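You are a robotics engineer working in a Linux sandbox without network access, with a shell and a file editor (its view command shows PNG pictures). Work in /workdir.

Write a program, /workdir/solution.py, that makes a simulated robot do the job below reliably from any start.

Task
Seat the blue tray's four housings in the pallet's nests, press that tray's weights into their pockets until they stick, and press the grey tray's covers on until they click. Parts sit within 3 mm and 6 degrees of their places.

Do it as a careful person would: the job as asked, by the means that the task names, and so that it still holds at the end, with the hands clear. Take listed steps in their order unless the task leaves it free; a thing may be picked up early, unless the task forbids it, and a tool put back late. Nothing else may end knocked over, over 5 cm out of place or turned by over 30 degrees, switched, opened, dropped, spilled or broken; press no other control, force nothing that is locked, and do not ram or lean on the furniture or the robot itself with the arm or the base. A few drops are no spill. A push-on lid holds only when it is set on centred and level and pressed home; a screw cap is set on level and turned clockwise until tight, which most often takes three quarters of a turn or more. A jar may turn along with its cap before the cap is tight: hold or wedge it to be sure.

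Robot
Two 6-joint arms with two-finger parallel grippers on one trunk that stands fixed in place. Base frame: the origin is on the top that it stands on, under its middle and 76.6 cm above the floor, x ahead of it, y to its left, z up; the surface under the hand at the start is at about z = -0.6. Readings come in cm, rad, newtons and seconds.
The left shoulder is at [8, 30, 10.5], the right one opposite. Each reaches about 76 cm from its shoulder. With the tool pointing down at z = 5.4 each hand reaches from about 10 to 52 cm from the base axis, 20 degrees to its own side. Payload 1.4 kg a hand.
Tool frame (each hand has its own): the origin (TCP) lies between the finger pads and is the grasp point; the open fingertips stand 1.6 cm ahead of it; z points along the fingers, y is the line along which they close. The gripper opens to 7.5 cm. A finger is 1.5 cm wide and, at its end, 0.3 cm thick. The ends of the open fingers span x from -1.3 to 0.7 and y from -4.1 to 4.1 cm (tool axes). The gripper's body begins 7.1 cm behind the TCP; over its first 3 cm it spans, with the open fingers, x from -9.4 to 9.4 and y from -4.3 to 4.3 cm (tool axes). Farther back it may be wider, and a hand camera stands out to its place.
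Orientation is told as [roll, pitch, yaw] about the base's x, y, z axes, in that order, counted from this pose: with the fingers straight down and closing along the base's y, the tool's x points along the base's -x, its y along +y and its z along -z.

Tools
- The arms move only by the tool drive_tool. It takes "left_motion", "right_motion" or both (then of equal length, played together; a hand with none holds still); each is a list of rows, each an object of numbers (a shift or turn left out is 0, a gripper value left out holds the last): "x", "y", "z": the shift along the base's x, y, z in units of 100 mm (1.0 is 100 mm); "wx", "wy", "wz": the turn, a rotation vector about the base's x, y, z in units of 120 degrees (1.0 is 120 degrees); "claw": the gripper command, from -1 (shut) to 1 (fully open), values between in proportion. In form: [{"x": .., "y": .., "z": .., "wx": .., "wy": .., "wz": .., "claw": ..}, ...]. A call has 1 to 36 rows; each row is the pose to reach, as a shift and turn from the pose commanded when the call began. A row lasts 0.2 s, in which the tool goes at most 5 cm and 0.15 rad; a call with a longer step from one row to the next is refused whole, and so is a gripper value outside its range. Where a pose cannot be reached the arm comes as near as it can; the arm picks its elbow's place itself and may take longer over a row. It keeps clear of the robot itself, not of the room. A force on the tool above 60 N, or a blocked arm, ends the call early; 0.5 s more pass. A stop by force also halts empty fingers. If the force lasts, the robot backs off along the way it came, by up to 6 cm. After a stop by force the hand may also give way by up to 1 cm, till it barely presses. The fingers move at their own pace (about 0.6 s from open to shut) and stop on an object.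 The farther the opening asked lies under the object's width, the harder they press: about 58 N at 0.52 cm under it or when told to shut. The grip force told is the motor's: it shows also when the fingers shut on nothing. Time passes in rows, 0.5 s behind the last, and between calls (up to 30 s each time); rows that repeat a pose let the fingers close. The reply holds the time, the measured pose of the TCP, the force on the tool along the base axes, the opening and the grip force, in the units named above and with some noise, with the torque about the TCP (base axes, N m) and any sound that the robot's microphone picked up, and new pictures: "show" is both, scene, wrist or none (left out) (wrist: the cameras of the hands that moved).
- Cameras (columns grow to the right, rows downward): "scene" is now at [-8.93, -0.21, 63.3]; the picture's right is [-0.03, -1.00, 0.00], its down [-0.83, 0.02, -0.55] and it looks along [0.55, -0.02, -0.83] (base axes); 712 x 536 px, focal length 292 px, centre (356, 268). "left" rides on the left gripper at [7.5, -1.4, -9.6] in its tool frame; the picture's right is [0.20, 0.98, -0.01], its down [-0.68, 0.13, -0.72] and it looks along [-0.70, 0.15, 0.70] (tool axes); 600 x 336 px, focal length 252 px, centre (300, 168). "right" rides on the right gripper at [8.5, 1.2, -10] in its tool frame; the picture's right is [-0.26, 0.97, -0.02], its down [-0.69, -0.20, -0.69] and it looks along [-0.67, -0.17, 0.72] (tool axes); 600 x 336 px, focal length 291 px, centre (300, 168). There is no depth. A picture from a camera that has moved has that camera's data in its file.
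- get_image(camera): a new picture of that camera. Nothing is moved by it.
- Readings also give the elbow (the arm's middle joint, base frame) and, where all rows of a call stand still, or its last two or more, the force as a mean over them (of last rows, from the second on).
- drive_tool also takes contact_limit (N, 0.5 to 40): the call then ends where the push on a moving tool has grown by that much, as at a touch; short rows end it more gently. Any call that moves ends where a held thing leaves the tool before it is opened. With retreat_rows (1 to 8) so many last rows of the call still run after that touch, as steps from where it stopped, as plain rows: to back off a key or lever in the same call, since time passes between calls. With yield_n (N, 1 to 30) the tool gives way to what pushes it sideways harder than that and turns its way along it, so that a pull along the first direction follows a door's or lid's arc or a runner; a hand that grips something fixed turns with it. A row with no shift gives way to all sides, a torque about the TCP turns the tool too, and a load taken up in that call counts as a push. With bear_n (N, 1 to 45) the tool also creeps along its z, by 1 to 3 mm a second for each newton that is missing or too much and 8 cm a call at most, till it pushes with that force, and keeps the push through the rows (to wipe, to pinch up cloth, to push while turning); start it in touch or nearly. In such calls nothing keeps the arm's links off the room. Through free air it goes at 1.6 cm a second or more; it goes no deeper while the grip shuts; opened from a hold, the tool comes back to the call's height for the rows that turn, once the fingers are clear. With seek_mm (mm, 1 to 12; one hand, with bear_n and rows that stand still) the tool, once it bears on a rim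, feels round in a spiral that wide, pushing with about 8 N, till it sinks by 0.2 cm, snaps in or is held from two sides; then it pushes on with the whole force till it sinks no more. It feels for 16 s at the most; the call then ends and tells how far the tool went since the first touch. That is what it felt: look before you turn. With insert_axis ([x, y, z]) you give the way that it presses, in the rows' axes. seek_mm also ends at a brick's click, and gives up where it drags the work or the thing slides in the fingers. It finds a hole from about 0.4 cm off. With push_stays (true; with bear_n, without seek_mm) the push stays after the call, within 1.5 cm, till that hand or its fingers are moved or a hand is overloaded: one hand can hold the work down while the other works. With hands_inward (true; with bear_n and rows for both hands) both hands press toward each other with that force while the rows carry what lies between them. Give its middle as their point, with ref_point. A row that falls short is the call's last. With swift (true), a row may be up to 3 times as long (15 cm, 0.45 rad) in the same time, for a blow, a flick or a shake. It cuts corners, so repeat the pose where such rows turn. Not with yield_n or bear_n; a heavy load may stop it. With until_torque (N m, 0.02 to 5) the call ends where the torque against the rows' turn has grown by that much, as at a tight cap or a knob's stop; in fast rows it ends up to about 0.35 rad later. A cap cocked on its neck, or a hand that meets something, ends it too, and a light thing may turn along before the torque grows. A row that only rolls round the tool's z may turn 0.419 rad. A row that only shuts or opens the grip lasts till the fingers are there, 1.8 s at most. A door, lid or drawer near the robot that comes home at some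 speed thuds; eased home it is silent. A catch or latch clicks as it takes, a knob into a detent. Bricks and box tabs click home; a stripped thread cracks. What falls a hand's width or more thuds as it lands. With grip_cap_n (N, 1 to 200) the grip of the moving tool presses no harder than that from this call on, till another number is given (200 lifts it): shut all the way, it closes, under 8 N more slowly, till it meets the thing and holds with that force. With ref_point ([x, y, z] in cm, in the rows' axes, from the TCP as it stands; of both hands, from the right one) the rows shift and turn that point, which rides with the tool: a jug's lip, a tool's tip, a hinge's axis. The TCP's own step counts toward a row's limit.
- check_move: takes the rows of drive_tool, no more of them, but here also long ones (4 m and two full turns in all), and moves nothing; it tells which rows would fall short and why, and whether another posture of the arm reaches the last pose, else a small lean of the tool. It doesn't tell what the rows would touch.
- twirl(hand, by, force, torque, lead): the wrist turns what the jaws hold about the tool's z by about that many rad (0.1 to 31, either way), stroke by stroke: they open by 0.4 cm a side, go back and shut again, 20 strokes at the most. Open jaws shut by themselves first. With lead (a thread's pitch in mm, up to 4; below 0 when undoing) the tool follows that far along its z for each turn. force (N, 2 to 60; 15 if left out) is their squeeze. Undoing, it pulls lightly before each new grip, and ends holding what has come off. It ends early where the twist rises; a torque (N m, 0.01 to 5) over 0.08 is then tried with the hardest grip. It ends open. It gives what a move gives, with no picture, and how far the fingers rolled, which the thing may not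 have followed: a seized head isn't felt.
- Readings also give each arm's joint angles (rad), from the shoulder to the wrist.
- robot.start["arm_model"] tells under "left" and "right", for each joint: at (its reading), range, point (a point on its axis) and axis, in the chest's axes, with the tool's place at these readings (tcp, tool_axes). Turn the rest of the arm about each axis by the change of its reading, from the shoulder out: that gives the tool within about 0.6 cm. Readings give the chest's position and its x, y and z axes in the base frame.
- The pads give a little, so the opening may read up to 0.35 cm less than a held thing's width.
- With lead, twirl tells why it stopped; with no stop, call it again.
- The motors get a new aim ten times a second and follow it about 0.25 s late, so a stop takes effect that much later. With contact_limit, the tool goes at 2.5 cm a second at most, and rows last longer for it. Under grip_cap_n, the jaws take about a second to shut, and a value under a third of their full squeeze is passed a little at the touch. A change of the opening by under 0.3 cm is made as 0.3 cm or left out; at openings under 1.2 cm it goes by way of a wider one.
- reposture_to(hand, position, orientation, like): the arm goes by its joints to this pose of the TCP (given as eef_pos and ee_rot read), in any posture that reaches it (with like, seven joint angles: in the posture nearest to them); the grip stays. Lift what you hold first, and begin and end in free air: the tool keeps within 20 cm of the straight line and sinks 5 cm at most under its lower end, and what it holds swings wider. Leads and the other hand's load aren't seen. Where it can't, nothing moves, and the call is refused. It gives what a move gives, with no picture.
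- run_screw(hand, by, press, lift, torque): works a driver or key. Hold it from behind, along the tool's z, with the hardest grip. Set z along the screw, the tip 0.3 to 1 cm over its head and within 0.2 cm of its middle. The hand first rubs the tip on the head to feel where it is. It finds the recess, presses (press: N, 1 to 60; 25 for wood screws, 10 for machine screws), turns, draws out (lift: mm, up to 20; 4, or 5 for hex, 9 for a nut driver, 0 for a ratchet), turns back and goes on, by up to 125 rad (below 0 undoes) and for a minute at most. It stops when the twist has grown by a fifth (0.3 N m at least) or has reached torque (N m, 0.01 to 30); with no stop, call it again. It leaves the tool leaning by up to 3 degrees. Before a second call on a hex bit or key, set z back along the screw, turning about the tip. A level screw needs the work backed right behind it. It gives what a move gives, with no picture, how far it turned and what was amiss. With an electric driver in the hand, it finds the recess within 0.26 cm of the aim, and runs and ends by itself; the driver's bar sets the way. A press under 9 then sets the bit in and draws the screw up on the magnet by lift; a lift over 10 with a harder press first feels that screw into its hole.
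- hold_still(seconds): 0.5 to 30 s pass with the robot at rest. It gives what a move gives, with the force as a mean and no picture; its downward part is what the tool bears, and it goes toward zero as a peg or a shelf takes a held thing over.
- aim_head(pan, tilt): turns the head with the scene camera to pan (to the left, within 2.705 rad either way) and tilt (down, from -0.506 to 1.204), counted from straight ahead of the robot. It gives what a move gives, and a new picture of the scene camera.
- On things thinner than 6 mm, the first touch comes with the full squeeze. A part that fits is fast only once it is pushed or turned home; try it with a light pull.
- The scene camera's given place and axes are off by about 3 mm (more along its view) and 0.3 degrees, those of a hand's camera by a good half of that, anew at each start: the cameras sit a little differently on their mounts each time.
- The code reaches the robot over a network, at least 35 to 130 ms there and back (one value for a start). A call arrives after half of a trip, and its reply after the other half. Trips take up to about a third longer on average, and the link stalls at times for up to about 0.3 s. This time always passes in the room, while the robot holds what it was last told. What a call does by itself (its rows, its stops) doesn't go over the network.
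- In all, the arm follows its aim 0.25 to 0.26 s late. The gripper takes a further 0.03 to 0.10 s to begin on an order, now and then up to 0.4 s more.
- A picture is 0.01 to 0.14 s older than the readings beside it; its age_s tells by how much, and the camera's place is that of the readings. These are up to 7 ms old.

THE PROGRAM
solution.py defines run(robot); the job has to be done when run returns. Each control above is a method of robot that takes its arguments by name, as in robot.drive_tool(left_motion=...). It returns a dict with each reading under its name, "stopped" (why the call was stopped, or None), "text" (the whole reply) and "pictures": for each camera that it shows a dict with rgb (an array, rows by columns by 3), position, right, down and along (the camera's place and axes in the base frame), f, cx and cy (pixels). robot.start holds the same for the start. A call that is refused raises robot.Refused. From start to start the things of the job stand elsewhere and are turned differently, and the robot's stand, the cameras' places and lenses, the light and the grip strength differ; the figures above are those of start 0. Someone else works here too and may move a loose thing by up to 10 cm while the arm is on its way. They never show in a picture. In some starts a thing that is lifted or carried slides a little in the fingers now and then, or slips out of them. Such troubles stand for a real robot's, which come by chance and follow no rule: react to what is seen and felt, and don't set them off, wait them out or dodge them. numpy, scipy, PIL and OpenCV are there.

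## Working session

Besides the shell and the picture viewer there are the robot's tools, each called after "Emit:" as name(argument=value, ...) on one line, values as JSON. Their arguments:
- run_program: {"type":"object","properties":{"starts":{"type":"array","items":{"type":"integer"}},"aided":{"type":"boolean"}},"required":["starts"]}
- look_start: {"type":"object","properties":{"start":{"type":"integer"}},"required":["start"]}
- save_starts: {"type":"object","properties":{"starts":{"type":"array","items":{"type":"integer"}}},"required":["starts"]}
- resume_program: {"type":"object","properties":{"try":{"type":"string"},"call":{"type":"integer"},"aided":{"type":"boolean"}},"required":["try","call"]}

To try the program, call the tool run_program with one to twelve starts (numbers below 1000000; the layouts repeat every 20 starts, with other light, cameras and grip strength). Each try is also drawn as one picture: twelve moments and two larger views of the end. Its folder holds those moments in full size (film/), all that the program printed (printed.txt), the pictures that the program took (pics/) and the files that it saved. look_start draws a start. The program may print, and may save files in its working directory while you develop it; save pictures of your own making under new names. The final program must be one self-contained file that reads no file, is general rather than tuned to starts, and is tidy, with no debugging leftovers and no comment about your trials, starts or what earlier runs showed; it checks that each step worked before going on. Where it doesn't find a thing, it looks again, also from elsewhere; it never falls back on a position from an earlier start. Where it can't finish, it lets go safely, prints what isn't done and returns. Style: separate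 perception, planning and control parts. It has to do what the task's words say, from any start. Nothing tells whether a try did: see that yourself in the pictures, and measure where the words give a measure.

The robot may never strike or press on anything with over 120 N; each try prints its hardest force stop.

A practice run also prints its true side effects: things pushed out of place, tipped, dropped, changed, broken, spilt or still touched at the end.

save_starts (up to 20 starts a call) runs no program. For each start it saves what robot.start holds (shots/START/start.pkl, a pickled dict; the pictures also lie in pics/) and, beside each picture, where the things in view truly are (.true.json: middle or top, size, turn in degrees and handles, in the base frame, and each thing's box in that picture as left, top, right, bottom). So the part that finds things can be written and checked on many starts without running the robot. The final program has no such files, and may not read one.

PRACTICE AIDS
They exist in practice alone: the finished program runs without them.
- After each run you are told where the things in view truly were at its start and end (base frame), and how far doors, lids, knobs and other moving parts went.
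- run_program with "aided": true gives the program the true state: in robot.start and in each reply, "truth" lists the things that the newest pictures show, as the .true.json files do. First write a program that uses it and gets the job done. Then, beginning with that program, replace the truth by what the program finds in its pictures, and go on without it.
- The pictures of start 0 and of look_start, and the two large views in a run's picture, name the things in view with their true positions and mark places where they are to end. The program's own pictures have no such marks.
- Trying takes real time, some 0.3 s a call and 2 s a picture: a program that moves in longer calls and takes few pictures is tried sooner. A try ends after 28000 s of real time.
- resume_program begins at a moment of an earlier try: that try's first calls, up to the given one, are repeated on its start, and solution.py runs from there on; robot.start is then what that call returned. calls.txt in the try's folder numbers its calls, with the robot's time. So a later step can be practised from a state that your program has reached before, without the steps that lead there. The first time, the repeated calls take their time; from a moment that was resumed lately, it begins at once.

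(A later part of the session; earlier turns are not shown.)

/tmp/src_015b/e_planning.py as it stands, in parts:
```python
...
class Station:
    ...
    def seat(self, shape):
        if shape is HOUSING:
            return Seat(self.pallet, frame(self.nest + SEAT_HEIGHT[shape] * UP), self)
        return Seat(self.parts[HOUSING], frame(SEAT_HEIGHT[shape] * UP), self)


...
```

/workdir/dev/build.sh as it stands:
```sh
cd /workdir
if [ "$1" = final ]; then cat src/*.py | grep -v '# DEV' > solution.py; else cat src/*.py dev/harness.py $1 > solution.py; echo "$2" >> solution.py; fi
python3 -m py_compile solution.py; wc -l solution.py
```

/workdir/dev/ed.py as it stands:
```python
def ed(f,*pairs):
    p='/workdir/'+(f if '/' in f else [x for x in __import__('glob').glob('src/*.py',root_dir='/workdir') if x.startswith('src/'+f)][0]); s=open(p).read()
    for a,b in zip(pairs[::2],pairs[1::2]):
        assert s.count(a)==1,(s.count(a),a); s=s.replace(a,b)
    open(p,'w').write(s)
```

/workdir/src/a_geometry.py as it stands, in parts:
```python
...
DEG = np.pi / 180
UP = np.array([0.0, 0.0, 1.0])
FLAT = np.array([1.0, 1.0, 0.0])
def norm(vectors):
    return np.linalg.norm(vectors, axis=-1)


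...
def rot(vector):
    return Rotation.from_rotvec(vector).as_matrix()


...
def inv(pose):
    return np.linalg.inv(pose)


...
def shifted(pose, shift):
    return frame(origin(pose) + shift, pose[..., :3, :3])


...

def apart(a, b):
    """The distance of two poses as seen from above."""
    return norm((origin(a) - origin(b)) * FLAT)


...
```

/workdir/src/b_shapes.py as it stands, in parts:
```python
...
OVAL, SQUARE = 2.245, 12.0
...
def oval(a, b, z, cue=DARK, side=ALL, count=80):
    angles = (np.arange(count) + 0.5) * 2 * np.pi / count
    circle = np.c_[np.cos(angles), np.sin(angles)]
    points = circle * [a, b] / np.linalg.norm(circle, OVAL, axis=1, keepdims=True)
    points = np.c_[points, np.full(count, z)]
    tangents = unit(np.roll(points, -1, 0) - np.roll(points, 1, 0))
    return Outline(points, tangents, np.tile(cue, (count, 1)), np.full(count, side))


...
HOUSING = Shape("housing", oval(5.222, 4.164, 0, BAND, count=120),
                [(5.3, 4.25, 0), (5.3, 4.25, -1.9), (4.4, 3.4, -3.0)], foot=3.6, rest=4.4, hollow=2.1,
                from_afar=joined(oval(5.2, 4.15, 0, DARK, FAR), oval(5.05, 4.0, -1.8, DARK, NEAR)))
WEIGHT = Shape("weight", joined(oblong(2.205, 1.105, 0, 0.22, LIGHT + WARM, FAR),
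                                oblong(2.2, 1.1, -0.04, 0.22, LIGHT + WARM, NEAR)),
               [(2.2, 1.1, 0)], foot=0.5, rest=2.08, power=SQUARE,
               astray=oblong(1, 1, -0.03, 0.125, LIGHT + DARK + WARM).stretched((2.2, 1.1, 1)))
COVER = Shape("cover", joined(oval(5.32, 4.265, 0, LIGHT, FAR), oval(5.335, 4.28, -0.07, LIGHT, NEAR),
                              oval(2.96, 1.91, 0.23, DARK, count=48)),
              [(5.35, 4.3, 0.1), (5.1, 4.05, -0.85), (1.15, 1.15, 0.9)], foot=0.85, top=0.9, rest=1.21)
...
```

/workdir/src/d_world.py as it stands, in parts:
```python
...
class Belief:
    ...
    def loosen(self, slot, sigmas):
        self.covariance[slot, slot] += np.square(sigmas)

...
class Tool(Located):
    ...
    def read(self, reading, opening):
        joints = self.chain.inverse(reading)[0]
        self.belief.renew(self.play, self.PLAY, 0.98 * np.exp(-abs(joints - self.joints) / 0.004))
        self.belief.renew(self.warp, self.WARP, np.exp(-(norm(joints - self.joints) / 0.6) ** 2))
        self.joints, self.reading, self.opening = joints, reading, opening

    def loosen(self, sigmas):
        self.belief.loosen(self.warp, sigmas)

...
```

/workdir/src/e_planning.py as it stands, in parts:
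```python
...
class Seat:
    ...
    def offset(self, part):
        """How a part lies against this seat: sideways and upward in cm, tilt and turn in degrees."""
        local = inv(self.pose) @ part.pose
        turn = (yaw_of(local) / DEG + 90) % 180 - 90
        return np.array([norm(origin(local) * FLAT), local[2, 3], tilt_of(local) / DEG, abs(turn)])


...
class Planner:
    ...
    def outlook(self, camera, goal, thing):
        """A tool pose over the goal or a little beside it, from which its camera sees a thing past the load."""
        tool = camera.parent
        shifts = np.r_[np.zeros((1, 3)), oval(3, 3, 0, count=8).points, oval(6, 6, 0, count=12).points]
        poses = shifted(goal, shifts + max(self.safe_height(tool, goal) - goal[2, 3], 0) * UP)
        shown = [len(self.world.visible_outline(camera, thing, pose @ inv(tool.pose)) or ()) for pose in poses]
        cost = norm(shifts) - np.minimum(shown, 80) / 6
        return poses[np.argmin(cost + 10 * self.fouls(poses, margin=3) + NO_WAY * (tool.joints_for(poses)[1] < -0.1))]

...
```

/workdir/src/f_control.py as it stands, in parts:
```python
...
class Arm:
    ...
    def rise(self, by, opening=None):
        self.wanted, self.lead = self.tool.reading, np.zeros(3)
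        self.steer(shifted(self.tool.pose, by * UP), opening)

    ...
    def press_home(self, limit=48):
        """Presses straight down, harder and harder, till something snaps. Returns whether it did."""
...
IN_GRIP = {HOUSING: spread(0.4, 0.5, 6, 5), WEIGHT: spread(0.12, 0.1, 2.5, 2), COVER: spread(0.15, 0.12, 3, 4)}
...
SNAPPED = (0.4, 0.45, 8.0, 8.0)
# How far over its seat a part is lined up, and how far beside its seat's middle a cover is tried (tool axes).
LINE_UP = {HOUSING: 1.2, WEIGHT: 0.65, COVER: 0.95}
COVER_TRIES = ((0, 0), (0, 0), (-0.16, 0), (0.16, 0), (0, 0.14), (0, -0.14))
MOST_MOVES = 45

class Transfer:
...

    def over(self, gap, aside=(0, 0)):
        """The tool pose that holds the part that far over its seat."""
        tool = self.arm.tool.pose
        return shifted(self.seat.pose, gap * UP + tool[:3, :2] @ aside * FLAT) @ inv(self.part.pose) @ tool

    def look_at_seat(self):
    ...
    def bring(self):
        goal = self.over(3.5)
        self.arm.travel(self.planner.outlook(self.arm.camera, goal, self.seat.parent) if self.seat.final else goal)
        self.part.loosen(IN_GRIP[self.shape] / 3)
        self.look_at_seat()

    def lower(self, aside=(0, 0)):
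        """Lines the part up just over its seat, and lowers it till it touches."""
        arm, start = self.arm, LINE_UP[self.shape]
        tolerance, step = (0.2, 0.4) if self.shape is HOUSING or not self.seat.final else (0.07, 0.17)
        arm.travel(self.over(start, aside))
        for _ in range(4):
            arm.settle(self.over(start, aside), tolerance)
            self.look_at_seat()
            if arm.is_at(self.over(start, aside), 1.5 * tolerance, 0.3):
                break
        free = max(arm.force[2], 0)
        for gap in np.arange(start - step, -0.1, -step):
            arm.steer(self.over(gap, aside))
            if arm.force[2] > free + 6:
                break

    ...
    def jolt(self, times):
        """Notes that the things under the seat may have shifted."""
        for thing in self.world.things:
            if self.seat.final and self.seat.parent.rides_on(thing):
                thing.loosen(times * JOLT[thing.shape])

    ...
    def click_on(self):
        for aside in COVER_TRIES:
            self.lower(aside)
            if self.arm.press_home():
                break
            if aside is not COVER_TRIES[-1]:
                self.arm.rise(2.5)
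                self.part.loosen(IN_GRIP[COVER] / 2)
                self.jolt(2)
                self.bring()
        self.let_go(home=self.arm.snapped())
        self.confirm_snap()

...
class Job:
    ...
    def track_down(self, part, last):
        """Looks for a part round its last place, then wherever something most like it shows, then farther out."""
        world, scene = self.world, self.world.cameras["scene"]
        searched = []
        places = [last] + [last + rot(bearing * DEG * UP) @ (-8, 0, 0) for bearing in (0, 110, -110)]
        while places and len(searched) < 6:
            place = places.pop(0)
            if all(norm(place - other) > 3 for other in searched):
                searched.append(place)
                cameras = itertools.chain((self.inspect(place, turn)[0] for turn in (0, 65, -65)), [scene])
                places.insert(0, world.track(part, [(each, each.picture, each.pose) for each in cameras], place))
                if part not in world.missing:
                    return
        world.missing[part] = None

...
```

```bash
cd /workdir && python3 - <<'E'
exec(open('dev/ed.py').read())
ed('e', '''        shifts = np.r_[np.zeros((1, 3)), oval(3, 3, 0, count=8).points, oval(6, 6, 0, count=12).points]
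''','''        shifts = np.concatenate([circle(0, 1), circle(3, 8), circle(6, 12), circle(9, 12)])
''', "np.minimum(shown, 80) / 6", "np.minimum(shown, 80) / 4")
ed('a', '''def apart(a, b):''','''def circle(radius, count):
    return rot(np.outer(np.arange(count) * 2 * np.pi / count, UP)) @ [radius, 0, 0]


def apart(a, b):''')
ed('b', '''    circle = np.c_[np.cos(angles), np.sin(angles)]
    points = circle * [a, b] / np.linalg.norm(circle, OVAL, axis=1, keepdims=True)
''','''    spokes = np.c_[np.cos(angles), np.sin(angles)]
    points = spokes * [a, b] / np.linalg.norm(spokes, OVAL, axis=1, keepdims=True)
''')
ed('f', '''# How far over its seat a part is lined up, and how far beside its seat's middle a cover is tried (tool axes).
LINE_UP = {HOUSING: 1.2, WEIGHT: 0.65, COVER: 0.95}
COVER_TRIES = ((0, 0), (0, 0), (-0.16, 0), (0.16, 0), (0, 0.14), (0, -0.14))
''','''# How far over its seat a part is lined up, and where, from its seat's middle, a cover is tried in turn.
LINE_UP = {HOUSING: 1.2, WEIGHT: 0.65, COVER: 0.95}
COVER_TRIES = np.concatenate([circle(0, 2), circle(0.2, 3), -circle(0.24, 3), circle(0, 1)])
''',
'''    def over(self, gap, aside=(0, 0)):
        """The tool pose that holds the part that far over its seat."""
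        tool = self.arm.tool.pose
        return shifted(self.seat.pose, gap * UP + tool[:3, :2] @ aside * FLAT) @ inv(self.part.pose) @ tool
''','''    def over(self, gap, aside=0):
        """The tool pose that holds the part that far over its seat."""
        return shifted(self.seat.pose, gap * UP + aside) @ inv(self.part.pose) @ self.arm.tool.pose
''',
"def lower(self, aside=(0, 0)):","def lower(self, aside=0):",
'''        for aside in COVER_TRIES:
            self.lower(aside)
            if self.arm.press_home():
                break
            if aside is not COVER_TRIES[-1]:
                self.arm.rise(2.5)
                self.part.loosen(IN_GRIP[COVER] / 2)
                self.jolt(2)
                self.bring()
''','''        """Sets a cover on till it sinks past its housing's rim, and presses it home."""
        heights = []
        for aside in COVER_TRIES:
            if heights:
                self.arm.rise(1.5)
                self.jolt(1.5)
                self.bring()
            self.lower(aside)
            heights.append(self.seat.offset(self.part)[1])
            has_sunk = heights[-1] < max(0.28, max(heights) - 0.18)
            if (has_sunk or len(heights) in (2, len(COVER_TRIES))) and self.arm.press_home():
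                break
''',
'''[last] + [last + rot(bearing * DEG * UP) @ (-8, 0, 0) for bearing in (0, 110, -110)]''','''[last, *(last - circle(8, 3))]''')
E
sh dev/build.sh && export OMP_NUM_THREADS=1 && timeout 500 python3 dev/fake.py 2 2>&1 | tail -3
```

```text
1844 solution.py
All housings are seated, with their weights stuck and their covers clicked on.
real 33 cpu 33
time 352.8500000000004 calls 290 0
```

Emit:
run_program(starts=[31,32,33,35,36,37,38,39], aided=true)

```text
start 31: the program ran to its end; ended at 559 s after 417 calls; force stops 0; side effects: none; picture: runs/025_start31/film.png
truly, at the start (base frame, cm): nest pallet middle [25.9, -9.3, 0.5], turned -90.0 degrees; speaker housing middle [24.2, 12.3, 1.8], turned -43.0 degrees; speaker housing middle [26.3, 23.1, 1.8], turned -15.0 degrees; speaker housing middle [37.2, 9.9, 1.8], turned -161.0 degrees; speaker housing middle [37.5, 21.7, 1.8], turned 92.0 degrees; ballast weight middle [47.3, 7.1, 1.1], turned 167.0 degrees; housing cover middle [31.8, -31.1, 0.5], turned -57.0 degrees; ballast weight middle [47.6, 11.6, 1.1], turned 159.0 degrees; housing cover middle [30.6, -41.5, 0.5], turned -16.0 degrees; ballast weight middle [48.4, 17.0, 1.1], turned 0.0 degrees; housing cover middle [19.7, -29.7, 0.5], turned 178.0 degrees; ballast weight middle [48.9, 21.6, 1.1], turned 179.0 degrees; housing cover middle [18.2, -39.4, 0.5], turned -11.0 degrees; mobile phone middle [39.8, 32.0, 0.1], turned -95.0 degrees; leaflet middle [51.5, -22.4, 12.5], turned -96.0 degrees; work board middle [41.5, 25.3, -0.6], turned -96.0 degrees
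truly, at the end (base frame, cm): nest pallet middle [25.9, -9.3, 0.5], turned -90.0 degrees; speaker housing middle [32.0, -14.5, 2.2], turned -180.0 degrees; speaker housing middle [19.6, -4.1, 2.2], turned 0.0 degrees; speaker housing middle [19.6, -14.5, 2.2], turned 179.0 degrees; speaker housing middle [32.1, -4.1, 2.2], turned 180.0 degrees; housing cover middle [32.3, -4.1, 4.4], turned -1.0 degrees; ballast weight middle [32.0, -14.5, 2.3], turned -178.0 degrees; housing cover middle [32.2, -14.5, 4.4], turned 1.0 degrees; ballast weight middle [19.6, -4.1, 2.3], turned -2.0 degrees; housing cover middle [19.8, -4.1, 4.4], turned -1.0 degrees; housing cover middle [19.8, -14.6, 4.4], turned -2.0 degrees; steel weight middle [17.6, -57.1, 1.1], turned 24.0 degrees; steel weight middle [21.3, -57.2, 1.2], turned 32.0 degrees; steel weight middle [16.5, -56.1, 0.8], turned 36.0 degrees; steel weight middle [20.7, -59.4, 1.8], turned -67.0 degrees; steel weight middle [25.1, -54.2, 0.8], turned -12.0 degrees
truly, parts that move: kitchen scale tare button slides from 0 (shut) to 2 (open) mm: -0 at the start, -0 to -0 on the way, -0 at the end
All housings are seated, with their weights stuck and their covers clicked on.
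real 789 cpu 68

start 32: the program ran to its end; ended at 471 s after 344 calls; force stops 0; side effects: none; picture: runs/025_start32/film.png
truly, at the start (base frame, cm): nest pallet middle [29.8, 1.5, 1.0], turned -83.0 degrees; speaker housing middle [24.5, 20.5, 2.3], turned 7.0 degrees; speaker housing middle [23.5, 33.6, 2.3], turned 23.0 degrees; speaker housing middle [37.6, 22.9, 2.3], turned -32.0 degrees; speaker housing middle [36.5, 34.3, 2.3], turned -164.0 degrees; ballast weight middle [46.8, 20.7, 1.5], turned 176.0 degrees; housing cover middle [39.6, -17.3, 1.0], turned 152.0 degrees; ballast weight middle [45.6, 25.8, 1.5], turned -1.0 degrees; housing cover middle [41.3, -29.6, 1.0], turned -161.0 degrees; ballast weight middle [46.3, 31.2, 1.5], turned 3.0 degrees; housing cover middle [27.5, -18.4, 1.0], turned -130.0 degrees; ballast weight middle [45.1, 36.7, 1.5], turned -1.0 degrees; housing cover middle [28.8, -30.1, 1.0], turned 60.0 degrees; housing tray middle [33.1, 27.7, 0.7], turned 93.0 degrees; work board middle [36.3, 38.3, -0.1], turned -84.0 degrees; cover tray middle [33.4, -23.6, 0.1], turned -84.0 degrees
truly, at the end (base frame, cm): nest pallet middle [29.8, 1.5, 1.0], turned -83.0 degrees; speaker housing middle [24.3, -4.4, 2.7], turned 7.0 degrees; speaker housing middle [23.0, 6.0, 2.7], turned 7.0 degrees; speaker housing middle [36.5, -2.9, 2.7], turned 7.0 degrees; speaker housing middle [35.5, 7.4, 2.7], turned -173.0 degrees; ballast weight middle [36.5, -2.9, 2.7], turned -172.0 degrees; housing cover middle [24.1, -4.4, 4.8], turned -174.0 degrees; housing cover middle [36.3, -2.9, 4.8], turned -174.0 degrees; ballast weight middle [35.5, 7.4, 2.7], turned 9.0 degrees; housing cover middle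 [22.8, 5.9, 4.8], turned -173.0 degrees; housing cover middle [35.7, 7.4, 4.8], turned 9.0 degrees; steel weight middle [30.1, -53.3, 1.2], turned -58.0 degrees; steel weight middle [29.9, -49.9, 1.0], turned 7.0 degrees; steel weight middle [29.6, -46.5, 1.2], turned 49.0 degrees; steel weight middle [30.9, -47.4, 1.6], turned 36.0 degrees; steel weight middle [33.7, -49.9, 1.6], turned -161.0 degrees
truly, parts that move: kitchen scale tare button slides from 0 (shut) to 2 (open) mm: -0 at the start, -0 to -0 on the way, -0 at the end
All housings are seated, with their weights stuck and their covers clicked on.
real 704 cpu 68

start 33: the program ran to its end; ended at 455 s after 336 calls; force stops 0; side effects: none; picture: runs/025_start33/film.png
truly, at the start (base frame, cm): nest pallet middle [33.0, 7.0, 0.6], turned -91.0 degrees; speaker housing middle [26.9, 30.1, 1.9], turned -17.0 degrees; speaker housing middle [27.7, 40.6, 1.9], turned 170.0 degrees; speaker housing middle [41.3, 27.7, 1.9], turned 176.0 degrees; speaker housing middle [41.5, 39.7, 1.9], turned 15.0 degrees; ballast weight middle [50.8, 24.8, 1.1], turned -2.0 degrees; housing cover middle [38.4, -12.8, 0.6], turned -112.0 degrees; ballast weight middle [50.8, 29.7, 1.1], turned -163.0 degrees; housing cover middle [36.7, -23.7, 0.6], turned 10.0 degrees; ballast weight middle [51.4, 35.5, 1.1], turned -11.0 degrees; housing cover middle [25.0, -11.3, 0.6], turned 32.0 degrees; housing cover middle [23.4, -22.4, 0.6], turned -161.0 degrees; housing tray middle [38.1, 33.5, 0.3], turned 87.0 degrees; steel weight middle [32.4, -36.9, 0.9], turned -8.0 degrees; steel weight middle [39.9, -41.1, 1.3], turned -128.0 degrees; steel weight middle [37.7, -41.0, 0.9], turned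 -78.0 degrees
truly, at the end (base frame, cm): nest pallet middle [33.0, 7.0, 0.6], turned -91.0 degrees; speaker housing middle [26.8, 1.9, 2.3], turned -1.0 degrees; speaker housing middle [27.0, 12.3, 2.3], turned 178.0 degrees; speaker housing middle [39.2, 1.7, 2.3], turned 178.0 degrees; speaker housing middle [39.3, 12.1, 2.3], turned 0.0 degrees; ballast weight middle [39.2, 1.7, 2.4], turned -3.0 degrees; housing cover middle [39.4, 1.7, 4.4], turned -1.0 degrees; housing cover middle [26.8, 12.3, 4.4], turned 179.0 degrees; housing cover middle [39.5, 12.1, 4.4], turned 1.0 degrees; housing cover middle [26.6, 1.9, 4.4], turned 179.0 degrees; steel weight middle [25.2, -53.5, 1.4], turned -48.0 degrees; steel weight middle [26.4, -51.0, 1.7], turned 82.0 degrees; steel weight middle [24.8, -50.9, 0.6], turned 11.0 degrees; steel weight middle [26.3, -51.4, 1.2], turned 131.0 degrees; steel weight middle [25.5, -54.4, 0.9], turned -154.0 degrees; steel weight middle [23.3, -46.0, 0.8], turned -67.0 degrees
All housings are seated, with their weights stuck and their covers clicked on.
real 684 cpu 59

start 35: the program ran to its end; ended at 571 s after 388 calls; force stops 0; side effects: none; picture: runs/025_start35/film.png
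truly, at the start (base frame, cm): nest pallet middle [33.9, 5.6, 0.7], turned -86.0 degrees; speaker housing middle [26.4, 27.2, 2.0], turned 5.0 degrees; speaker housing middle [23.6, 38.9, 2.0], turned -148.0 degrees; speaker housing middle [39.1, 27.7, 2.0], turned 178.0 degrees; speaker housing middle [36.8, 38.5, 2.0], turned 64.0 degrees; ballast weight middle [49.1, 27.3, 1.2], turned -178.0 degrees; housing cover middle [41.5, -12.9, 0.7], turned 34.0 degrees; ballast weight middle [48.5, 33.0, 1.2], turned 2.0 degrees; housing cover middle [42.8, -24.1, 0.7], turned -173.0 degrees; ballast weight middle [47.9, 38.0, 1.2], turned 9.0 degrees; housing cover middle [28.8, -12.7, 0.7], turned -150.0 degrees; ballast weight middle [47.0, 42.9, 1.2], turned 176.0 degrees; housing cover middle [31.0, -24.4, 0.7], turned 110.0 degrees; housing tray middle [35.8, 33.3, 0.4], turned 98.0 degrees; steel weight middle [40.2, -37.4, 1.0], turned 1.0 degrees; steel weight middle [40.0, -40.6, 0.7], turned -48.0 degrees
truly, at the end (base frame, cm): nest pallet middle [33.9, 5.6, 0.7], turned -86.0 degrees; speaker housing middle [28.0, 0.0, 2.4], turned 4.0 degrees; speaker housing middle [27.3, 10.4, 2.4], turned -176.0 degrees; speaker housing middle [40.4, 0.9, 2.4], turned -175.0 degrees; speaker housing middle [39.6, 11.2, 2.4], turned 4.0 degrees; ballast weight middle [40.4, 0.9, 2.4], turned -176.0 degrees; housing cover middle [27.1, 10.3, 4.5], turned -176.0 degrees; housing cover middle [40.6, 0.9, 4.5], turned 3.0 degrees; housing cover middle [39.8, 11.2, 4.5], turned 5.0 degrees; housing cover middle [27.8, 0.0, 4.5], turned -177.0 degrees; steel weight middle [32.7, -47.9, 0.9], turned -58.0 degrees; steel weight middle [32.4, -44.4, 0.7], turned 7.0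 degrees; steel weight middle [34.9, -52.4, 0.7], turned 20.0 degrees; steel weight middle [35.8, -54.9, 1.5], turned -39.0 degrees; steel weight middle [36.6, -52.3, 1.8], turned 91.0 degrees; steel weight middle [32.2, -41.1, 0.9], turned 49.0 degrees
truly, parts that move: kitchen scale tare button slides from 0 (shut) to 2 (open) mm: -0 at the start, -0 to -0 on the way, -0 at the end
All housings are seated, with their weights stuck and their covers clicked on.
real 790 cpu 73

start 36: the program ran to its end; ended at 480 s after 351 calls; force stops 0; side effects: none; picture: runs/025_start36/film.png
truly, at the start (base frame, cm): nest pallet middle [32.1, 4.9, 0.4], turned -86.0 degrees; speaker housing middle [25.6, 23.7, 1.7], turned 12.0 degrees; speaker housing middle [23.8, 36.6, 1.7], turned 58.0 degrees; speaker housing middle [37.5, 26.4, 1.7], turned 142.0 degrees; speaker housing middle [40.0, 37.2, 1.7], turned 48.0 degrees; ballast weight middle [48.2, 23.7, 1.0], turned -3.0 degrees; housing cover middle [37.2, -13.4, 0.4], turned -157.0 degrees; ballast weight middle [48.9, 28.5, 1.0], turned 179.0 degrees; housing cover middle [39.5, -24.7, 0.4], turned -67.0 degrees; ballast weight middle [48.8, 34.3, 1.0], turned -174.0 degrees; housing cover middle [25.6, -12.7, 0.5], turned 38.0 degrees; ballast weight middle [48.6, 39.6, 1.0], turned 9.0 degrees; housing cover middle [26.4, -23.9, 0.4], turned 7.0 degrees; housing tray middle [35.5, 31.2, 0.1], turned 90.0 degrees; steel weight middle [33.6, -39.3, 0.7], turned -5.0 degrees; steel weight middle [41.4, -43.2, 1.1], turned -124.0 degrees
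truly, at the end (base frame, cm): nest pallet middle [32.0, 4.9, 0.4], turned -86.0 degrees; speaker housing middle [26.2, -0.7, 2.1], turned 5.0 degrees; speaker housing middle [25.4, 9.6, 2.1], turned 4.0 degrees; speaker housing middle [38.6, 0.2, 2.1], turned -176.0 degrees; speaker housing middle [37.8, 10.5, 2.1], turned 5.0 degrees; housing cover middle [25.2, 9.6, 4.3], turned -176.0 degrees; ballast weight middle [38.6, 0.2, 2.2], turned -178.0 degrees; housing cover middle [38.8, 0.2, 4.3], turned 4.0 degrees; housing cover middle [37.6, 10.5, 4.3], turned -175.0 degrees; housing cover middle [26.4, -0.7, 4.3], turned 3.0 degrees; steel weight middle [25.1, -49.0, 0.7], turned -64.0 degrees; steel weight middle [28.5, -53.8, 1.6], turned 85.0 degrees; steel weight middle [26.8, -53.8, 0.4], turned 14.0 degrees; steel weight middle [27.4, -56.3, 1.3], turned -45.0 degrees; steel weight middle [28.4, -54.2, 1.1], turned 134.0 degrees; steel weight middle [25.2, -45.6, 0.4], turned 1.0 degrees
All housings are seated, with their weights stuck and their covers clicked on.
real 701 cpu 58

start 37: the program ran to its end; ended at 489 s after 367 calls; force stops 0; side effects: none; picture: runs/025_start37/film.png
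truly, at the start (base frame, cm): nest pallet middle [32.7, 1.1, 0.4], turned -89.0 degrees; speaker housing middle [24.6, 21.3, 1.7], turned 28.0 degrees; speaker housing middle [25.0, 31.4, 1.7], turned -162.0 degrees; speaker housing middle [39.3, 21.3, 1.7], turned 116.0 degrees; speaker housing middle [37.2, 33.3, 1.7], turned -163.0 degrees; ballast weight middle [48.0, 19.2, 1.0], turned -4.0 degrees; housing cover middle [36.8, -17.7, 0.4], turned -92.0 degrees; ballast weight middle [47.5, 24.6, 1.0], turned 7.0 degrees; housing cover middle [38.3, -28.8, 0.4], turned -168.0 degrees; ballast weight middle [47.4, 29.5, 1.0], turned 13.0 degrees; housing cover middle [22.0, -16.4, 0.5], turned 177.0 degrees; ballast weight middle [48.0, 34.3, 1.0], turned -166.0 degrees; housing cover middle [23.8, -30.3, 0.4], turned -8.0 degrees; housing tray middle [34.8, 26.8, 0.1], turned 90.0 degrees; work board middle [40.5, 36.9, -0.7], turned -89.0 degrees; cover tray middle [30.8, -24.1, -0.4], turned -82.0 degrees
truly, at the end (base frame, cm): nest pallet middle [32.7, 1.1, 0.4], turned -89.0 degrees; speaker housing middle [38.9, -3.9, 2.1], turned 2.0 degrees; speaker housing middle [26.4, 6.2, 2.1], turned -179.0 degrees; speaker housing middle [26.5, -4.2, 2.1], turned -178.0 degrees; speaker housing middle [38.8, 6.5, 2.1], turned -178.0 degrees; ballast weight middle [38.9, -3.9, 2.2], turned 3.0 degrees; housing cover middle [38.6, 6.5, 4.3], turned -179.0 degrees; housing cover middle [38.7, -3.9, 4.3], turned -179.0 degrees; housing cover middle [26.2, 6.2, 4.3], turned -179.0 degrees; ballast weight middle [38.8, 6.5, 2.2], turned 180.0 degrees; housing cover middle [26.7, -4.2, 4.3], turned 1.0 degrees; steel weight middle [26.4, -53.9, 0.7], turned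 -63.0 degrees; steel weight middle [26.5, -50.5, 0.4], turned 2.0 degrees; steel weight middle [26.5, -47.1, 0.7], turned 44.0 degrees; steel weight middle [27.7, -48.0, 1.1], turned 31.0 degrees; steel weight middle [30.3, -50.8, 1.1], turned -166.0 degrees
All housings are seated, with their weights stuck and their covers clicked on.
real 739 cpu 61

start 38: the program ran to its end; ended at 527 s after 386 calls; force stops 0; side effects: none; picture: runs/025_start38/film.png
truly, at the start (base frame, cm): nest pallet middle [30.5, -2.6, 1.1], turned -91.0 degrees; speaker housing middle [26.3, 19.7, 2.5], turned 16.0 degrees; speaker housing middle [20.8, 29.6, 2.5], turned 111.0 degrees; speaker housing middle [38.3, 20.7, 2.5], turned -106.0 degrees; speaker housing middle [35.5, 31.9, 2.5], turned 14.0 degrees; ballast weight middle [47.3, 18.3, 1.7], turned 9.0 degrees; housing cover middle [40.3, -20.6, 1.2], turned 66.0 degrees; ballast weight middle [46.4, 23.8, 1.7], turned -161.0 degrees; housing cover middle [40.8, -31.8, 1.2], turned 146.0 degrees; ballast weight middle [46.2, 29.0, 1.7], turned -178.0 degrees; housing cover middle [28.3, -21.0, 1.2], turned -139.0 degrees; ballast weight middle [46.1, 34.5, 1.7], turned -167.0 degrees; housing cover middle [26.8, -32.5, 1.2], turned -167.0 degrees; housing tray middle [33.8, 25.8, 0.9], turned 93.0 degrees; cover tray middle [33.7, -26.5, 0.3], turned -88.0 degrees; work board middle [37.3, 35.9, 0.1], turned -90.0 degrees
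truly, at the end (base frame, cm): nest pallet middle [30.5, -2.6, 1.1], turned -91.0 degrees; speaker housing middle [24.2, -7.6, 2.9], turned -1.0 degrees; speaker housing middle [24.4, 2.8, 2.9], turned 179.0 degrees; speaker housing middle [36.7, -7.9, 2.9], turned 179.0 degrees; speaker housing middle [36.9, 2.5, 2.9], turned 0.0 degrees; ballast weight middle [36.7, -7.9, 2.9], turned 0.0 degrees; housing cover middle [37.1, 2.5, 5.0], turned 0.0 degrees; ballast weight middle [36.9, 2.5, 2.9], turned 179.0 degrees; housing cover middle [36.5, -7.9, 5.0], turned 179.0 degrees; housing cover middle [24.2, 2.8, 5.0], turned 176.0 degrees; housing cover middle [24.0, -7.6, 5.0], turned 179.0 degrees; steel weight middle [27.0, -52.0, 1.2], turned 2.0 degrees; steel weight middle [27.1, -48.7, 1.4], turned 44.0 degrees; steel weight middle [27.0, -55.5, 1.4], turned -63.0 degrees; steel weight middle [28.3, -49.6, 1.8], turned 31.0 degrees; steel weight middle [30.8, -52.4, 1.8], turned -166.0 degrees
All housings are seated, with their weights stuck and their covers clicked on.
real 779 cpu 61

start 39: the program ran to its end; ended at 502 s after 390 calls; force stops 0; side effects: none; picture: runs/025_start39/film.png
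truly, at the start (base frame, cm): nest pallet middle [31.4, -10.0, 0.7], turned -88.0 degrees; speaker housing middle [30.2, 11.4, 2.0], turned 152.0 degrees; speaker housing middle [29.7, 22.2, 2.0], turned 42.0 degrees; speaker housing middle [41.9, 11.0, 2.0], turned 49.0 degrees; speaker housing middle [42.5, 21.9, 2.0], turned 26.0 degrees; ballast weight middle [51.4, 6.5, 1.3], turned 154.0 degrees; housing cover middle [35.3, -29.3, 0.7], turned 53.0 degrees; ballast weight middle [51.8, 12.5, 1.3], turned 170.0 degrees; housing cover middle [37.5, -41.1, 0.7], turned 25.0 degrees; ballast weight middle [52.1, 17.0, 1.3], turned -15.0 degrees; housing cover middle [23.7, -28.7, 0.7], turned 95.0 degrees; ballast weight middle [52.8, 22.0, 1.3], turned 168.0 degrees; housing cover middle [23.9, -40.0, 0.7], turned -17.0 degrees; mobile phone middle [43.3, 32.2, 0.3], turned -94.0 degrees; work board middle [45.2, 25.6, -0.4], turned -95.0 degrees; cover tray middle [29.8, -34.7, -0.1], turned -94.0 degrees
truly, at the end (base frame, cm): nest pallet middle [31.4, -10.0, 0.7], turned -88.0 degrees; speaker housing middle [37.7, -15.1, 2.4], turned -179.0 degrees; speaker housing middle [25.1, -4.9, 2.4], turned 1.0 degrees; speaker housing middle [25.3, -15.4, 2.4], turned 2.0 degrees; speaker housing middle [37.5, -4.7, 2.4], turned 2.0 degrees; housing cover middle [37.7, -4.7, 4.6], turned 2.0 degrees; ballast weight middle [37.7, -15.1, 2.5], turned -178.0 degrees; housing cover middle [37.9, -15.1, 4.6], turned 1.0 degrees; ballast weight middle [25.1, -4.9, 2.5], turned 2.0 degrees; housing cover middle [24.9, -4.9, 4.6], turned -179.0 degrees; housing cover middle [25.5, -15.4, 4.6], turned 2.0 degrees; steel weight middle [22.6, -56.5, 1.0], turned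 38.0 degrees; steel weight middle [23.7, -57.5, 1.3], turned 26.0 degrees; steel weight middle [22.3, -59.8, 0.7], turned -4.0 degrees; steel weight middle [27.5, -57.5, 1.4], turned 34.0 degrees; steel weight middle [26.9, -59.7, 2.0], turned -66.0 degrees
truly, parts that move: kitchen scale tare button slides from 0 (shut) to 2 (open) mm: -0 at the start, -0 to -0 on the way, -0 at the end
All housings are seated, with their weights stuck and their covers clicked on.
real 760 cpu 62
```

```bash
cd /workdir && ls && wc -l src/*.py && cat dev/build.sh && cat src/a_geometry.py src/b_shapes.py
```

```text
__pycache__
dev
pics
runs
shots
solution.py
src
start0
v
  152 src/a_geometry.py
  174 src/b_shapes.py
  282 src/c_vision.py
  390 src/d_world.py
  296 src/e_planning.py
  475 src/f_control.py
 1769 total
cd /workdir
if [ "$1" = final ]; then cat src/*.py | grep -v '# DEV' > solution.py; else cat src/*.py dev/harness.py $1 > solution.py; echo "$2" >> solution.py; fi
python3 -m py_compile solution.py; wc -l solution.py
"""Seats four speaker housings in a pallet and fits their weights and covers.

Lengths are in cm, angles in rad, and poses are 4 x 4 matrices (or stacks of them).
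"""
import itertools
from collections import defaultdict
from dataclasses import dataclass

import cv2
import numpy as np
from scipy.linalg import block_diag
from scipy.optimize import linear_sum_assignment
from scipy.spatial.transform import Rotation

# =============================================================================
# Geometry
# =============================================================================

DEG = np.pi / 180
UP = np.array([0.0, 0.0, 1.0])
FLAT = np.array([1.0, 1.0, 0.0])


def norm(vectors):
    return np.linalg.norm(vectors, axis=-1)


def unit(vectors):
    return vectors / np.maximum(norm(vectors), 1e-9)[..., None]


def rot(vector):
    return Rotation.from_rotvec(vector).as_matrix()


def rotvec(pose):
    return Rotation.from_matrix(pose[..., :3, :3]).as_rotvec()


def orthonormal(matrix):
    u, _, vt = np.linalg.svd(np.array(matrix, float))
    return u @ vt


def frame(place=(0, 0, 0), axes=np.eye(3)):
    pose = np.zeros(np.broadcast_shapes(np.shape(place)[:-1], axes.shape[:-2]) + (4, 4))
    pose[..., :3, :3], pose[..., :3, 3], pose[..., 3, 3] = axes, place, 1
    return pose


def level(place, yaw=0.0):
    return frame(place, rot(np.multiply.outer(yaw, UP)))


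def origin(pose):
    return pose[..., :3, 3]


def inv(pose):
    return np.linalg.inv(pose)


def apply(pose, points):
    return np.asarray(points) @ pose[..., :3, :3].swapaxes(-1, -2) + pose[..., None, :3, 3]


def shifted(pose, shift):
    return frame(origin(pose) + shift, pose[..., :3, :3])


def twist(six):
    """The pose given by a shift and a rotation vector."""
    return frame(six[..., :3], rot(six[..., 3:]))


def untwist(pose):
    return np.concatenate([origin(pose), rotvec(pose)], -1)


def yaw_of(pose):
    return np.arctan2(pose[..., 1, 0], pose[..., 0, 0])


def tilt_of(pose):
    return np.arccos(np.clip(abs(pose[..., 2, 2]), 0, 1))


def circle(radius, count):
    return rot(np.outer(np.arange(count) * 2 * np.pi / count, UP)) @ [radius, 0, 0]


def apart(a, b):
    """The distance of two poses as seen from above."""
    return norm((origin(a) - origin(b)) * FLAT)


class Chain:
    """The kinematics of one arm as its motors see it."""
    JOINTS = [0, 1, 3, 4, 5, 6]

    def __init__(self, start, hand):
        model, chest = start["arm_model"][hand], np.array(start["chest position"])
        self.home = np.array(model["at"])[self.JOINTS]
        self.low, self.high = np.array(model["range"])[self.JOINTS].T
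        self.points = np.array(model["point"])[self.JOINTS] + chest
        self.axes = unit(np.array(model["axis"], float)[self.JOINTS])
        self.tool = frame(model["tcp"] + chest, orthonormal(model["tool_axes"]).T)

    def forward(self, joints):
        """The tool's pose, and how it shifts and turns with each joint."""
        turns = rot(((joints - self.home)[..., None] * self.axes).reshape(-1, 3)).reshape(joints.shape + (3, 3))
        links = frame(self.points, turns) @ frame(-self.points)
        for k in range(1, 6):
            links[..., k, :, :] = links[..., k - 1, :, :] @ links[..., k, :, :]
        tool = links[..., 5, :, :] @ self.tool
        axes = (links[..., :3, :3] @ self.axes[..., None])[..., 0]
        levers = origin(tool)[..., None, :] - origin(links @ frame(self.points))
        return tool, np.concatenate([np.cross(axes, levers), axes], -1)

    def shoulder_toward(self, places):
        """Where the shoulder joint is when the arm points to each place."""
        base, shoulder = self.points[:2]
        return base * FLAT + shoulder * UP + norm((shoulder - base) * FLAT) * unit((places - base) * FLAT)

    def swung(self, tool, shift):
        """The tool's pose after a small shift that is made with the wrist at rest."""
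        joints = self.inverse(tool)[0]
        before, slopes = self.forward(joints)
        joints[:3] += np.linalg.solve(slopes[:3, :3].T, shift)
        return self.forward(joints)[0] @ inv(before) @ tool

    def inverse(self, tool, joints=None):
        """The joint angles for tool poses, and how far they stay inside their ranges (below 0: no way)."""
        if joints is None:
            x, y, _ = np.moveaxis(origin(tool) - self.points[0], -1, 0)
            joints = np.broadcast_to(self.home, tool.shape[:-2] + (6,)).copy()
            joints[..., 0] += np.arctan2(y, x) * self.axes[0, 2]
            upright, slopes = self.forward(joints)
            joints[..., 5] += (rotvec(tool @ inv(upright)) * slopes[..., 5, 3:]).sum(-1)
        scale = np.repeat([1.0, 20.0], 3)
        for _ in range(30):
            reached, slopes = self.forward(joints)
            error = np.concatenate([origin(tool) - origin(reached), rotvec(tool @ inv(reached))], -1) * scale
            if abs(error).max() < 1e-3:
                break
            slopes = slopes * scale
            step = np.linalg.solve(slopes @ slopes.swapaxes(-1, -2) + 0.1 * np.eye(6), slopes @ error[..., None])[..., 0]
            joints = joints + step / np.maximum(1, abs(step).max(-1, keepdims=True) / 0.4)
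        margin = np.minimum(joints - self.low, self.high - joints).min(-1)
        return joints, np.where(norm(error) < 0.05, margin, -1.0)


# =============================================================================
# Shapes of the parts and of the fingers
# =============================================================================

# What the inner side of an edge looks like against the outer side. BAND is the
# housing's rim: a narrow grey strip with black inside it.
DARK, LIGHT, COOL, WARM, BAND = np.eye(5)
BAND_WIDTH = 0.16
NEAR, ALL, FAR = 1, 0, -1
OVAL, SQUARE = 2.245, 12.0


@dataclass
class Outline:
    """Points on edges that run counter-clockwise, and from which side they show."""
    points: np.ndarray
    tangents: np.ndarray
    cues: np.ndarray
    sides: np.ndarray

    def __len__(self):
        return len(self.points)

    def __getitem__(self, which):
        return Outline(*(field[which] for field in vars(self).values()))

    def moved(self, shift):
        return Outline(self.points + shift, self.tangents, self.cues, self.sides)

    def stretched(self, factors):
        return Outline(self.points * factors, unit(self.tangents * factors), self.cues, self.sides)

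    def thinned(self, count):
        return self[np.unique(np.linspace(0, len(self) - 1, count).astype(int))]

    def shown_to(self, eye):
        facing = (np.cross(self.tangents, UP) * unit(eye - self.points)).sum(-1)
        return self.sides * (facing - 0.05) >= 0


def joined(*outlines):
    return Outline(*map(np.concatenate, zip(*(vars(each).values() for each in outlines))))


def oval(a, b, z, cue=DARK, side=ALL, count=80):
    angles = (np.arange(count) + 0.5) * 2 * np.pi / count
    spokes = np.c_[np.cos(angles), np.sin(angles)]
    points = spokes * [a, b] / np.linalg.norm(spokes, OVAL, axis=1, keepdims=True)
    points = np.c_[points, np.full(count, z)]
    tangents = unit(np.roll(points, -1, 0) - np.roll(points, 1, 0))
    return Outline(points, tangents, np.tile(cue, (count, 1)), np.full(count, side))


def polyline(corners, step, cue, side=ALL):
    corners, pieces = np.array(corners, float), []
    for a, b in zip(corners, corners[1:]):
        count = max(3, round(norm(b - a) / step))
        pieces.append(Outline(np.linspace(a, b, count + 2)[1:-1], np.tile(unit(b - a), (count, 1)),
                              np.tile(cue, (count, 1)), np.full(count, side)))
    return joined(*pieces)


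def oblong(a, b, z, step, cue, side=ALL):
    return polyline([(a, b, z), (-a, b, z), (-a, -b, z), (a, -b, z), (a, b, z)], step, cue, side)


def within(points, a, b, power=OVAL):
    return abs(points[..., 0] / a) ** power + abs(points[..., 1] / b) ** power < 1


@dataclass(eq=False)
class Shape:
    """A thing's form. Its origin lies in the middle of its main edge, x along its length."""
    name: str
    outline: Outline
    slices: list                # level sections (half length, half width, z), the widest first
    foot: float                 # how far it reaches below the origin
    top: float = 0.0            # and above it
    rest: float = 0.0           # the origin's usual height over the table
    hollow: float = 0.0         # how deep one can look into it
    power: float = OVAL
    middles: tuple = ((0, 0, 0),)
    from_afar: Outline = None   # what shows of it when its fine edges don't
    astray: Outline = None      # and what shows of it on a ground of any colour

    @property
    def face(self):
        """Points on it that have its colour."""
        a, b, _ = self.slices[0]
        inner = 0.6 if self.power == SQUARE else 0.85
        return joined(*map(oval(inner * a, inner * b, 0, count=12).moved, self.middles)).points

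    def hides(self, points, eye, own):
        """Which of the points, its own or another thing's, it keeps from the eye (all in its own frame)."""
        hidden = np.zeros(len(points), bool)
        rays = (eye - points) / np.maximum(eye[2] - points[:, 2:], 1e-3)
        for middle in self.middles:
            ends = points - middle
            behind = np.any([(ends[:, 2] < z - (0.3 if own else 0))
                             & within(ends + rays * (z - ends[:, 2:]), a + 0.15, b + 0.15, self.power)
                             for a, b, z in self.slices], axis=0)
            in_hollow = ((ends[:, 2] > -self.hollow) & within(ends, 4.9, 3.85)
                         & within(ends - rays * ends[:, 2:], 4.9, 3.85))
            hidden |= behind & ~in_hollow
        return hidden

    def contains(self, points, gap):
        """Which of the points lie in its body or within a gap of its sides."""
        (a, b, z), inside = self.slices[0], False
        for middle in self.middles:
            ends = points - middle
            in_hollow = (ends[..., 2] > -self.hollow) & within(ends, a - 0.5 - gap, b - 0.5 - gap)
            inside = inside | (within(ends, a + gap, b + gap, self.power) & (ends[..., 2] < z) & ~in_hollow)
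        return inside


NESTS = tuple((x, y, 0) for x in (-6.25, 6.25) for y in (-5.25, 5.25))
NEST = joined(oval(5.82, 4.76, -0.03, LIGHT + WARM, FAR, 48), oval(5.82, 4.76, -0.15, LIGHT + WARM, NEAR, 48),
              oval(5.285, 4.23, 0, DARK, count=48), oval(3.845, 2.79, -1.365, COOL, count=48))
PALLET = Shape("pallet", joined(*map(NEST.moved, NESTS), oblong(12.58, 10.53, -1.44, 1.4, LIGHT)),
               [(5.85, 4.8, 0)], foot=2.55, rest=2.55, hollow=1.5, middles=NESTS)
HOUSING = Shape("housing", oval(5.222, 4.164, 0, BAND, count=120),
                [(5.3, 4.25, 0), (5.3, 4.25, -1.9), (4.4, 3.4, -3.0)], foot=3.6, rest=4.4, hollow=2.1,
                from_afar=joined(oval(5.2, 4.15, 0, DARK, FAR), oval(5.05, 4.0, -1.8, DARK, NEAR)))
WEIGHT = Shape("weight", joined(oblong(2.205, 1.105, 0, 0.22, LIGHT + WARM, FAR),
                                oblong(2.2, 1.1, -0.04, 0.22, LIGHT + WARM, NEAR)),
               [(2.2, 1.1, 0)], foot=0.5, rest=2.08, power=SQUARE,
               astray=oblong(1, 1, -0.03, 0.125, LIGHT + DARK + WARM).stretched((2.2, 1.1, 1)))
COVER = Shape("cover", joined(oval(5.32, 4.265, 0, LIGHT, FAR), oval(5.335, 4.28, -0.07, LIGHT, NEAR),
                              oval(2.96, 1.91, 0.23, DARK, count=48)),
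              [(5.35, 4.3, 0.1), (5.1, 4.05, -0.85), (1.15, 1.15, 0.9)], foot=0.85, top=0.9, rest=1.21)

# The leaflet stands behind the pallet and leans backward; its origin is its lower left corner.
LEAFLET_WIDTH, LEAFLET_RISE = 42.0, np.array([15.2, 0.0, 26.4])
LEAFLET = polyline([(0, 0, 0), (0, -LEAFLET_WIDTH, 0), LEAFLET_RISE - (0, LEAFLET_WIDTH, 0), LEAFLET_RISE, (0, 0, 0)],
                   1.0, LIGHT)

PARTS = (HOUSING, WEIGHT, COVER)
# Where each part's origin belongs: over its nest's top, or over its housing's rim.
SEAT_HEIGHT = {HOUSING: 2.25, WEIGHT: -1.5, COVER: 0.25}

FULLY_OPEN = 7.5
FINGERTIP = np.array([0.05, 0.0, 1.55])
# A finger's sections in the tool frame: z, x from, x to, thickness.
FINGER_SECTIONS = ((1.55, -0.45, 0.65, 0.26), (-1.22, -2.9, 0.67, 0.74),
                   (-5.6, -4.0, 0.69, 2.56), (-7.5, -4.0, 0.69, 2.6))
# The corners of the gripper's rail and body that come down first when it leans.
UNDERSIDE = [*itertools.product((-9.4, -7, 7, 9.4), (-2.5, 2.5), [-6.5]), *itertools.product((-4.3, 4.3), (-6, 6), [-5])]


def open_fingers():
    """The outline that the fully open fingers show to the hand's camera."""
    corners = np.array([(-3.0, 0.08, -1.35), (-0.45, 0.01, 1.51), (0.55, 0.02, 1.55), (0.65, 0.26, 1.55),
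                        (0.667, 0.742, -1.22), (0.686, 2.557, -5.6)]) + [0, FULLY_OPEN / 2, 0]
    return joined(polyline(corners[::-1], 0.3, DARK), polyline(corners * [1, -1, 1], 0.3, DARK))


def hand_hull():
    """Points all over the hand above its fingers: its rail, body, camera and wrist."""
    boxes = (((-9.4, -7, 7, 9.4), (-2.5, 2.5), (-7, -10)), ((-4.3, 0, 4.3), (-6, -3, 3, 6), (-5.5, -9)),
             ((7, 11), (-3.5, 3.5), (-9, -13)), ((-4, 0, 4), (-4, 0, 4), (-13, -17, -21)))
    return np.array([point for box in boxes for point in itertools.product(*box)])


def gripper_blocks(opening):
    """The gripper as convex blocks, each given by its corners in the tool frame."""
    blocks = [list(itertools.product((-9.4, 0.3), (-4.6, 4.6), (-6.9, -9.0)))]
    for side in (-1, 1):
        for pair in zip(FINGER_SECTIONS, FINGER_SECTIONS[1:]):
            blocks.append([(x, side * (opening / 2 + y), z)
                           for z, x0, x1, thick in pair for x in (x0, x1) for y in (0, thick)])
    return np.array(blocks)
```

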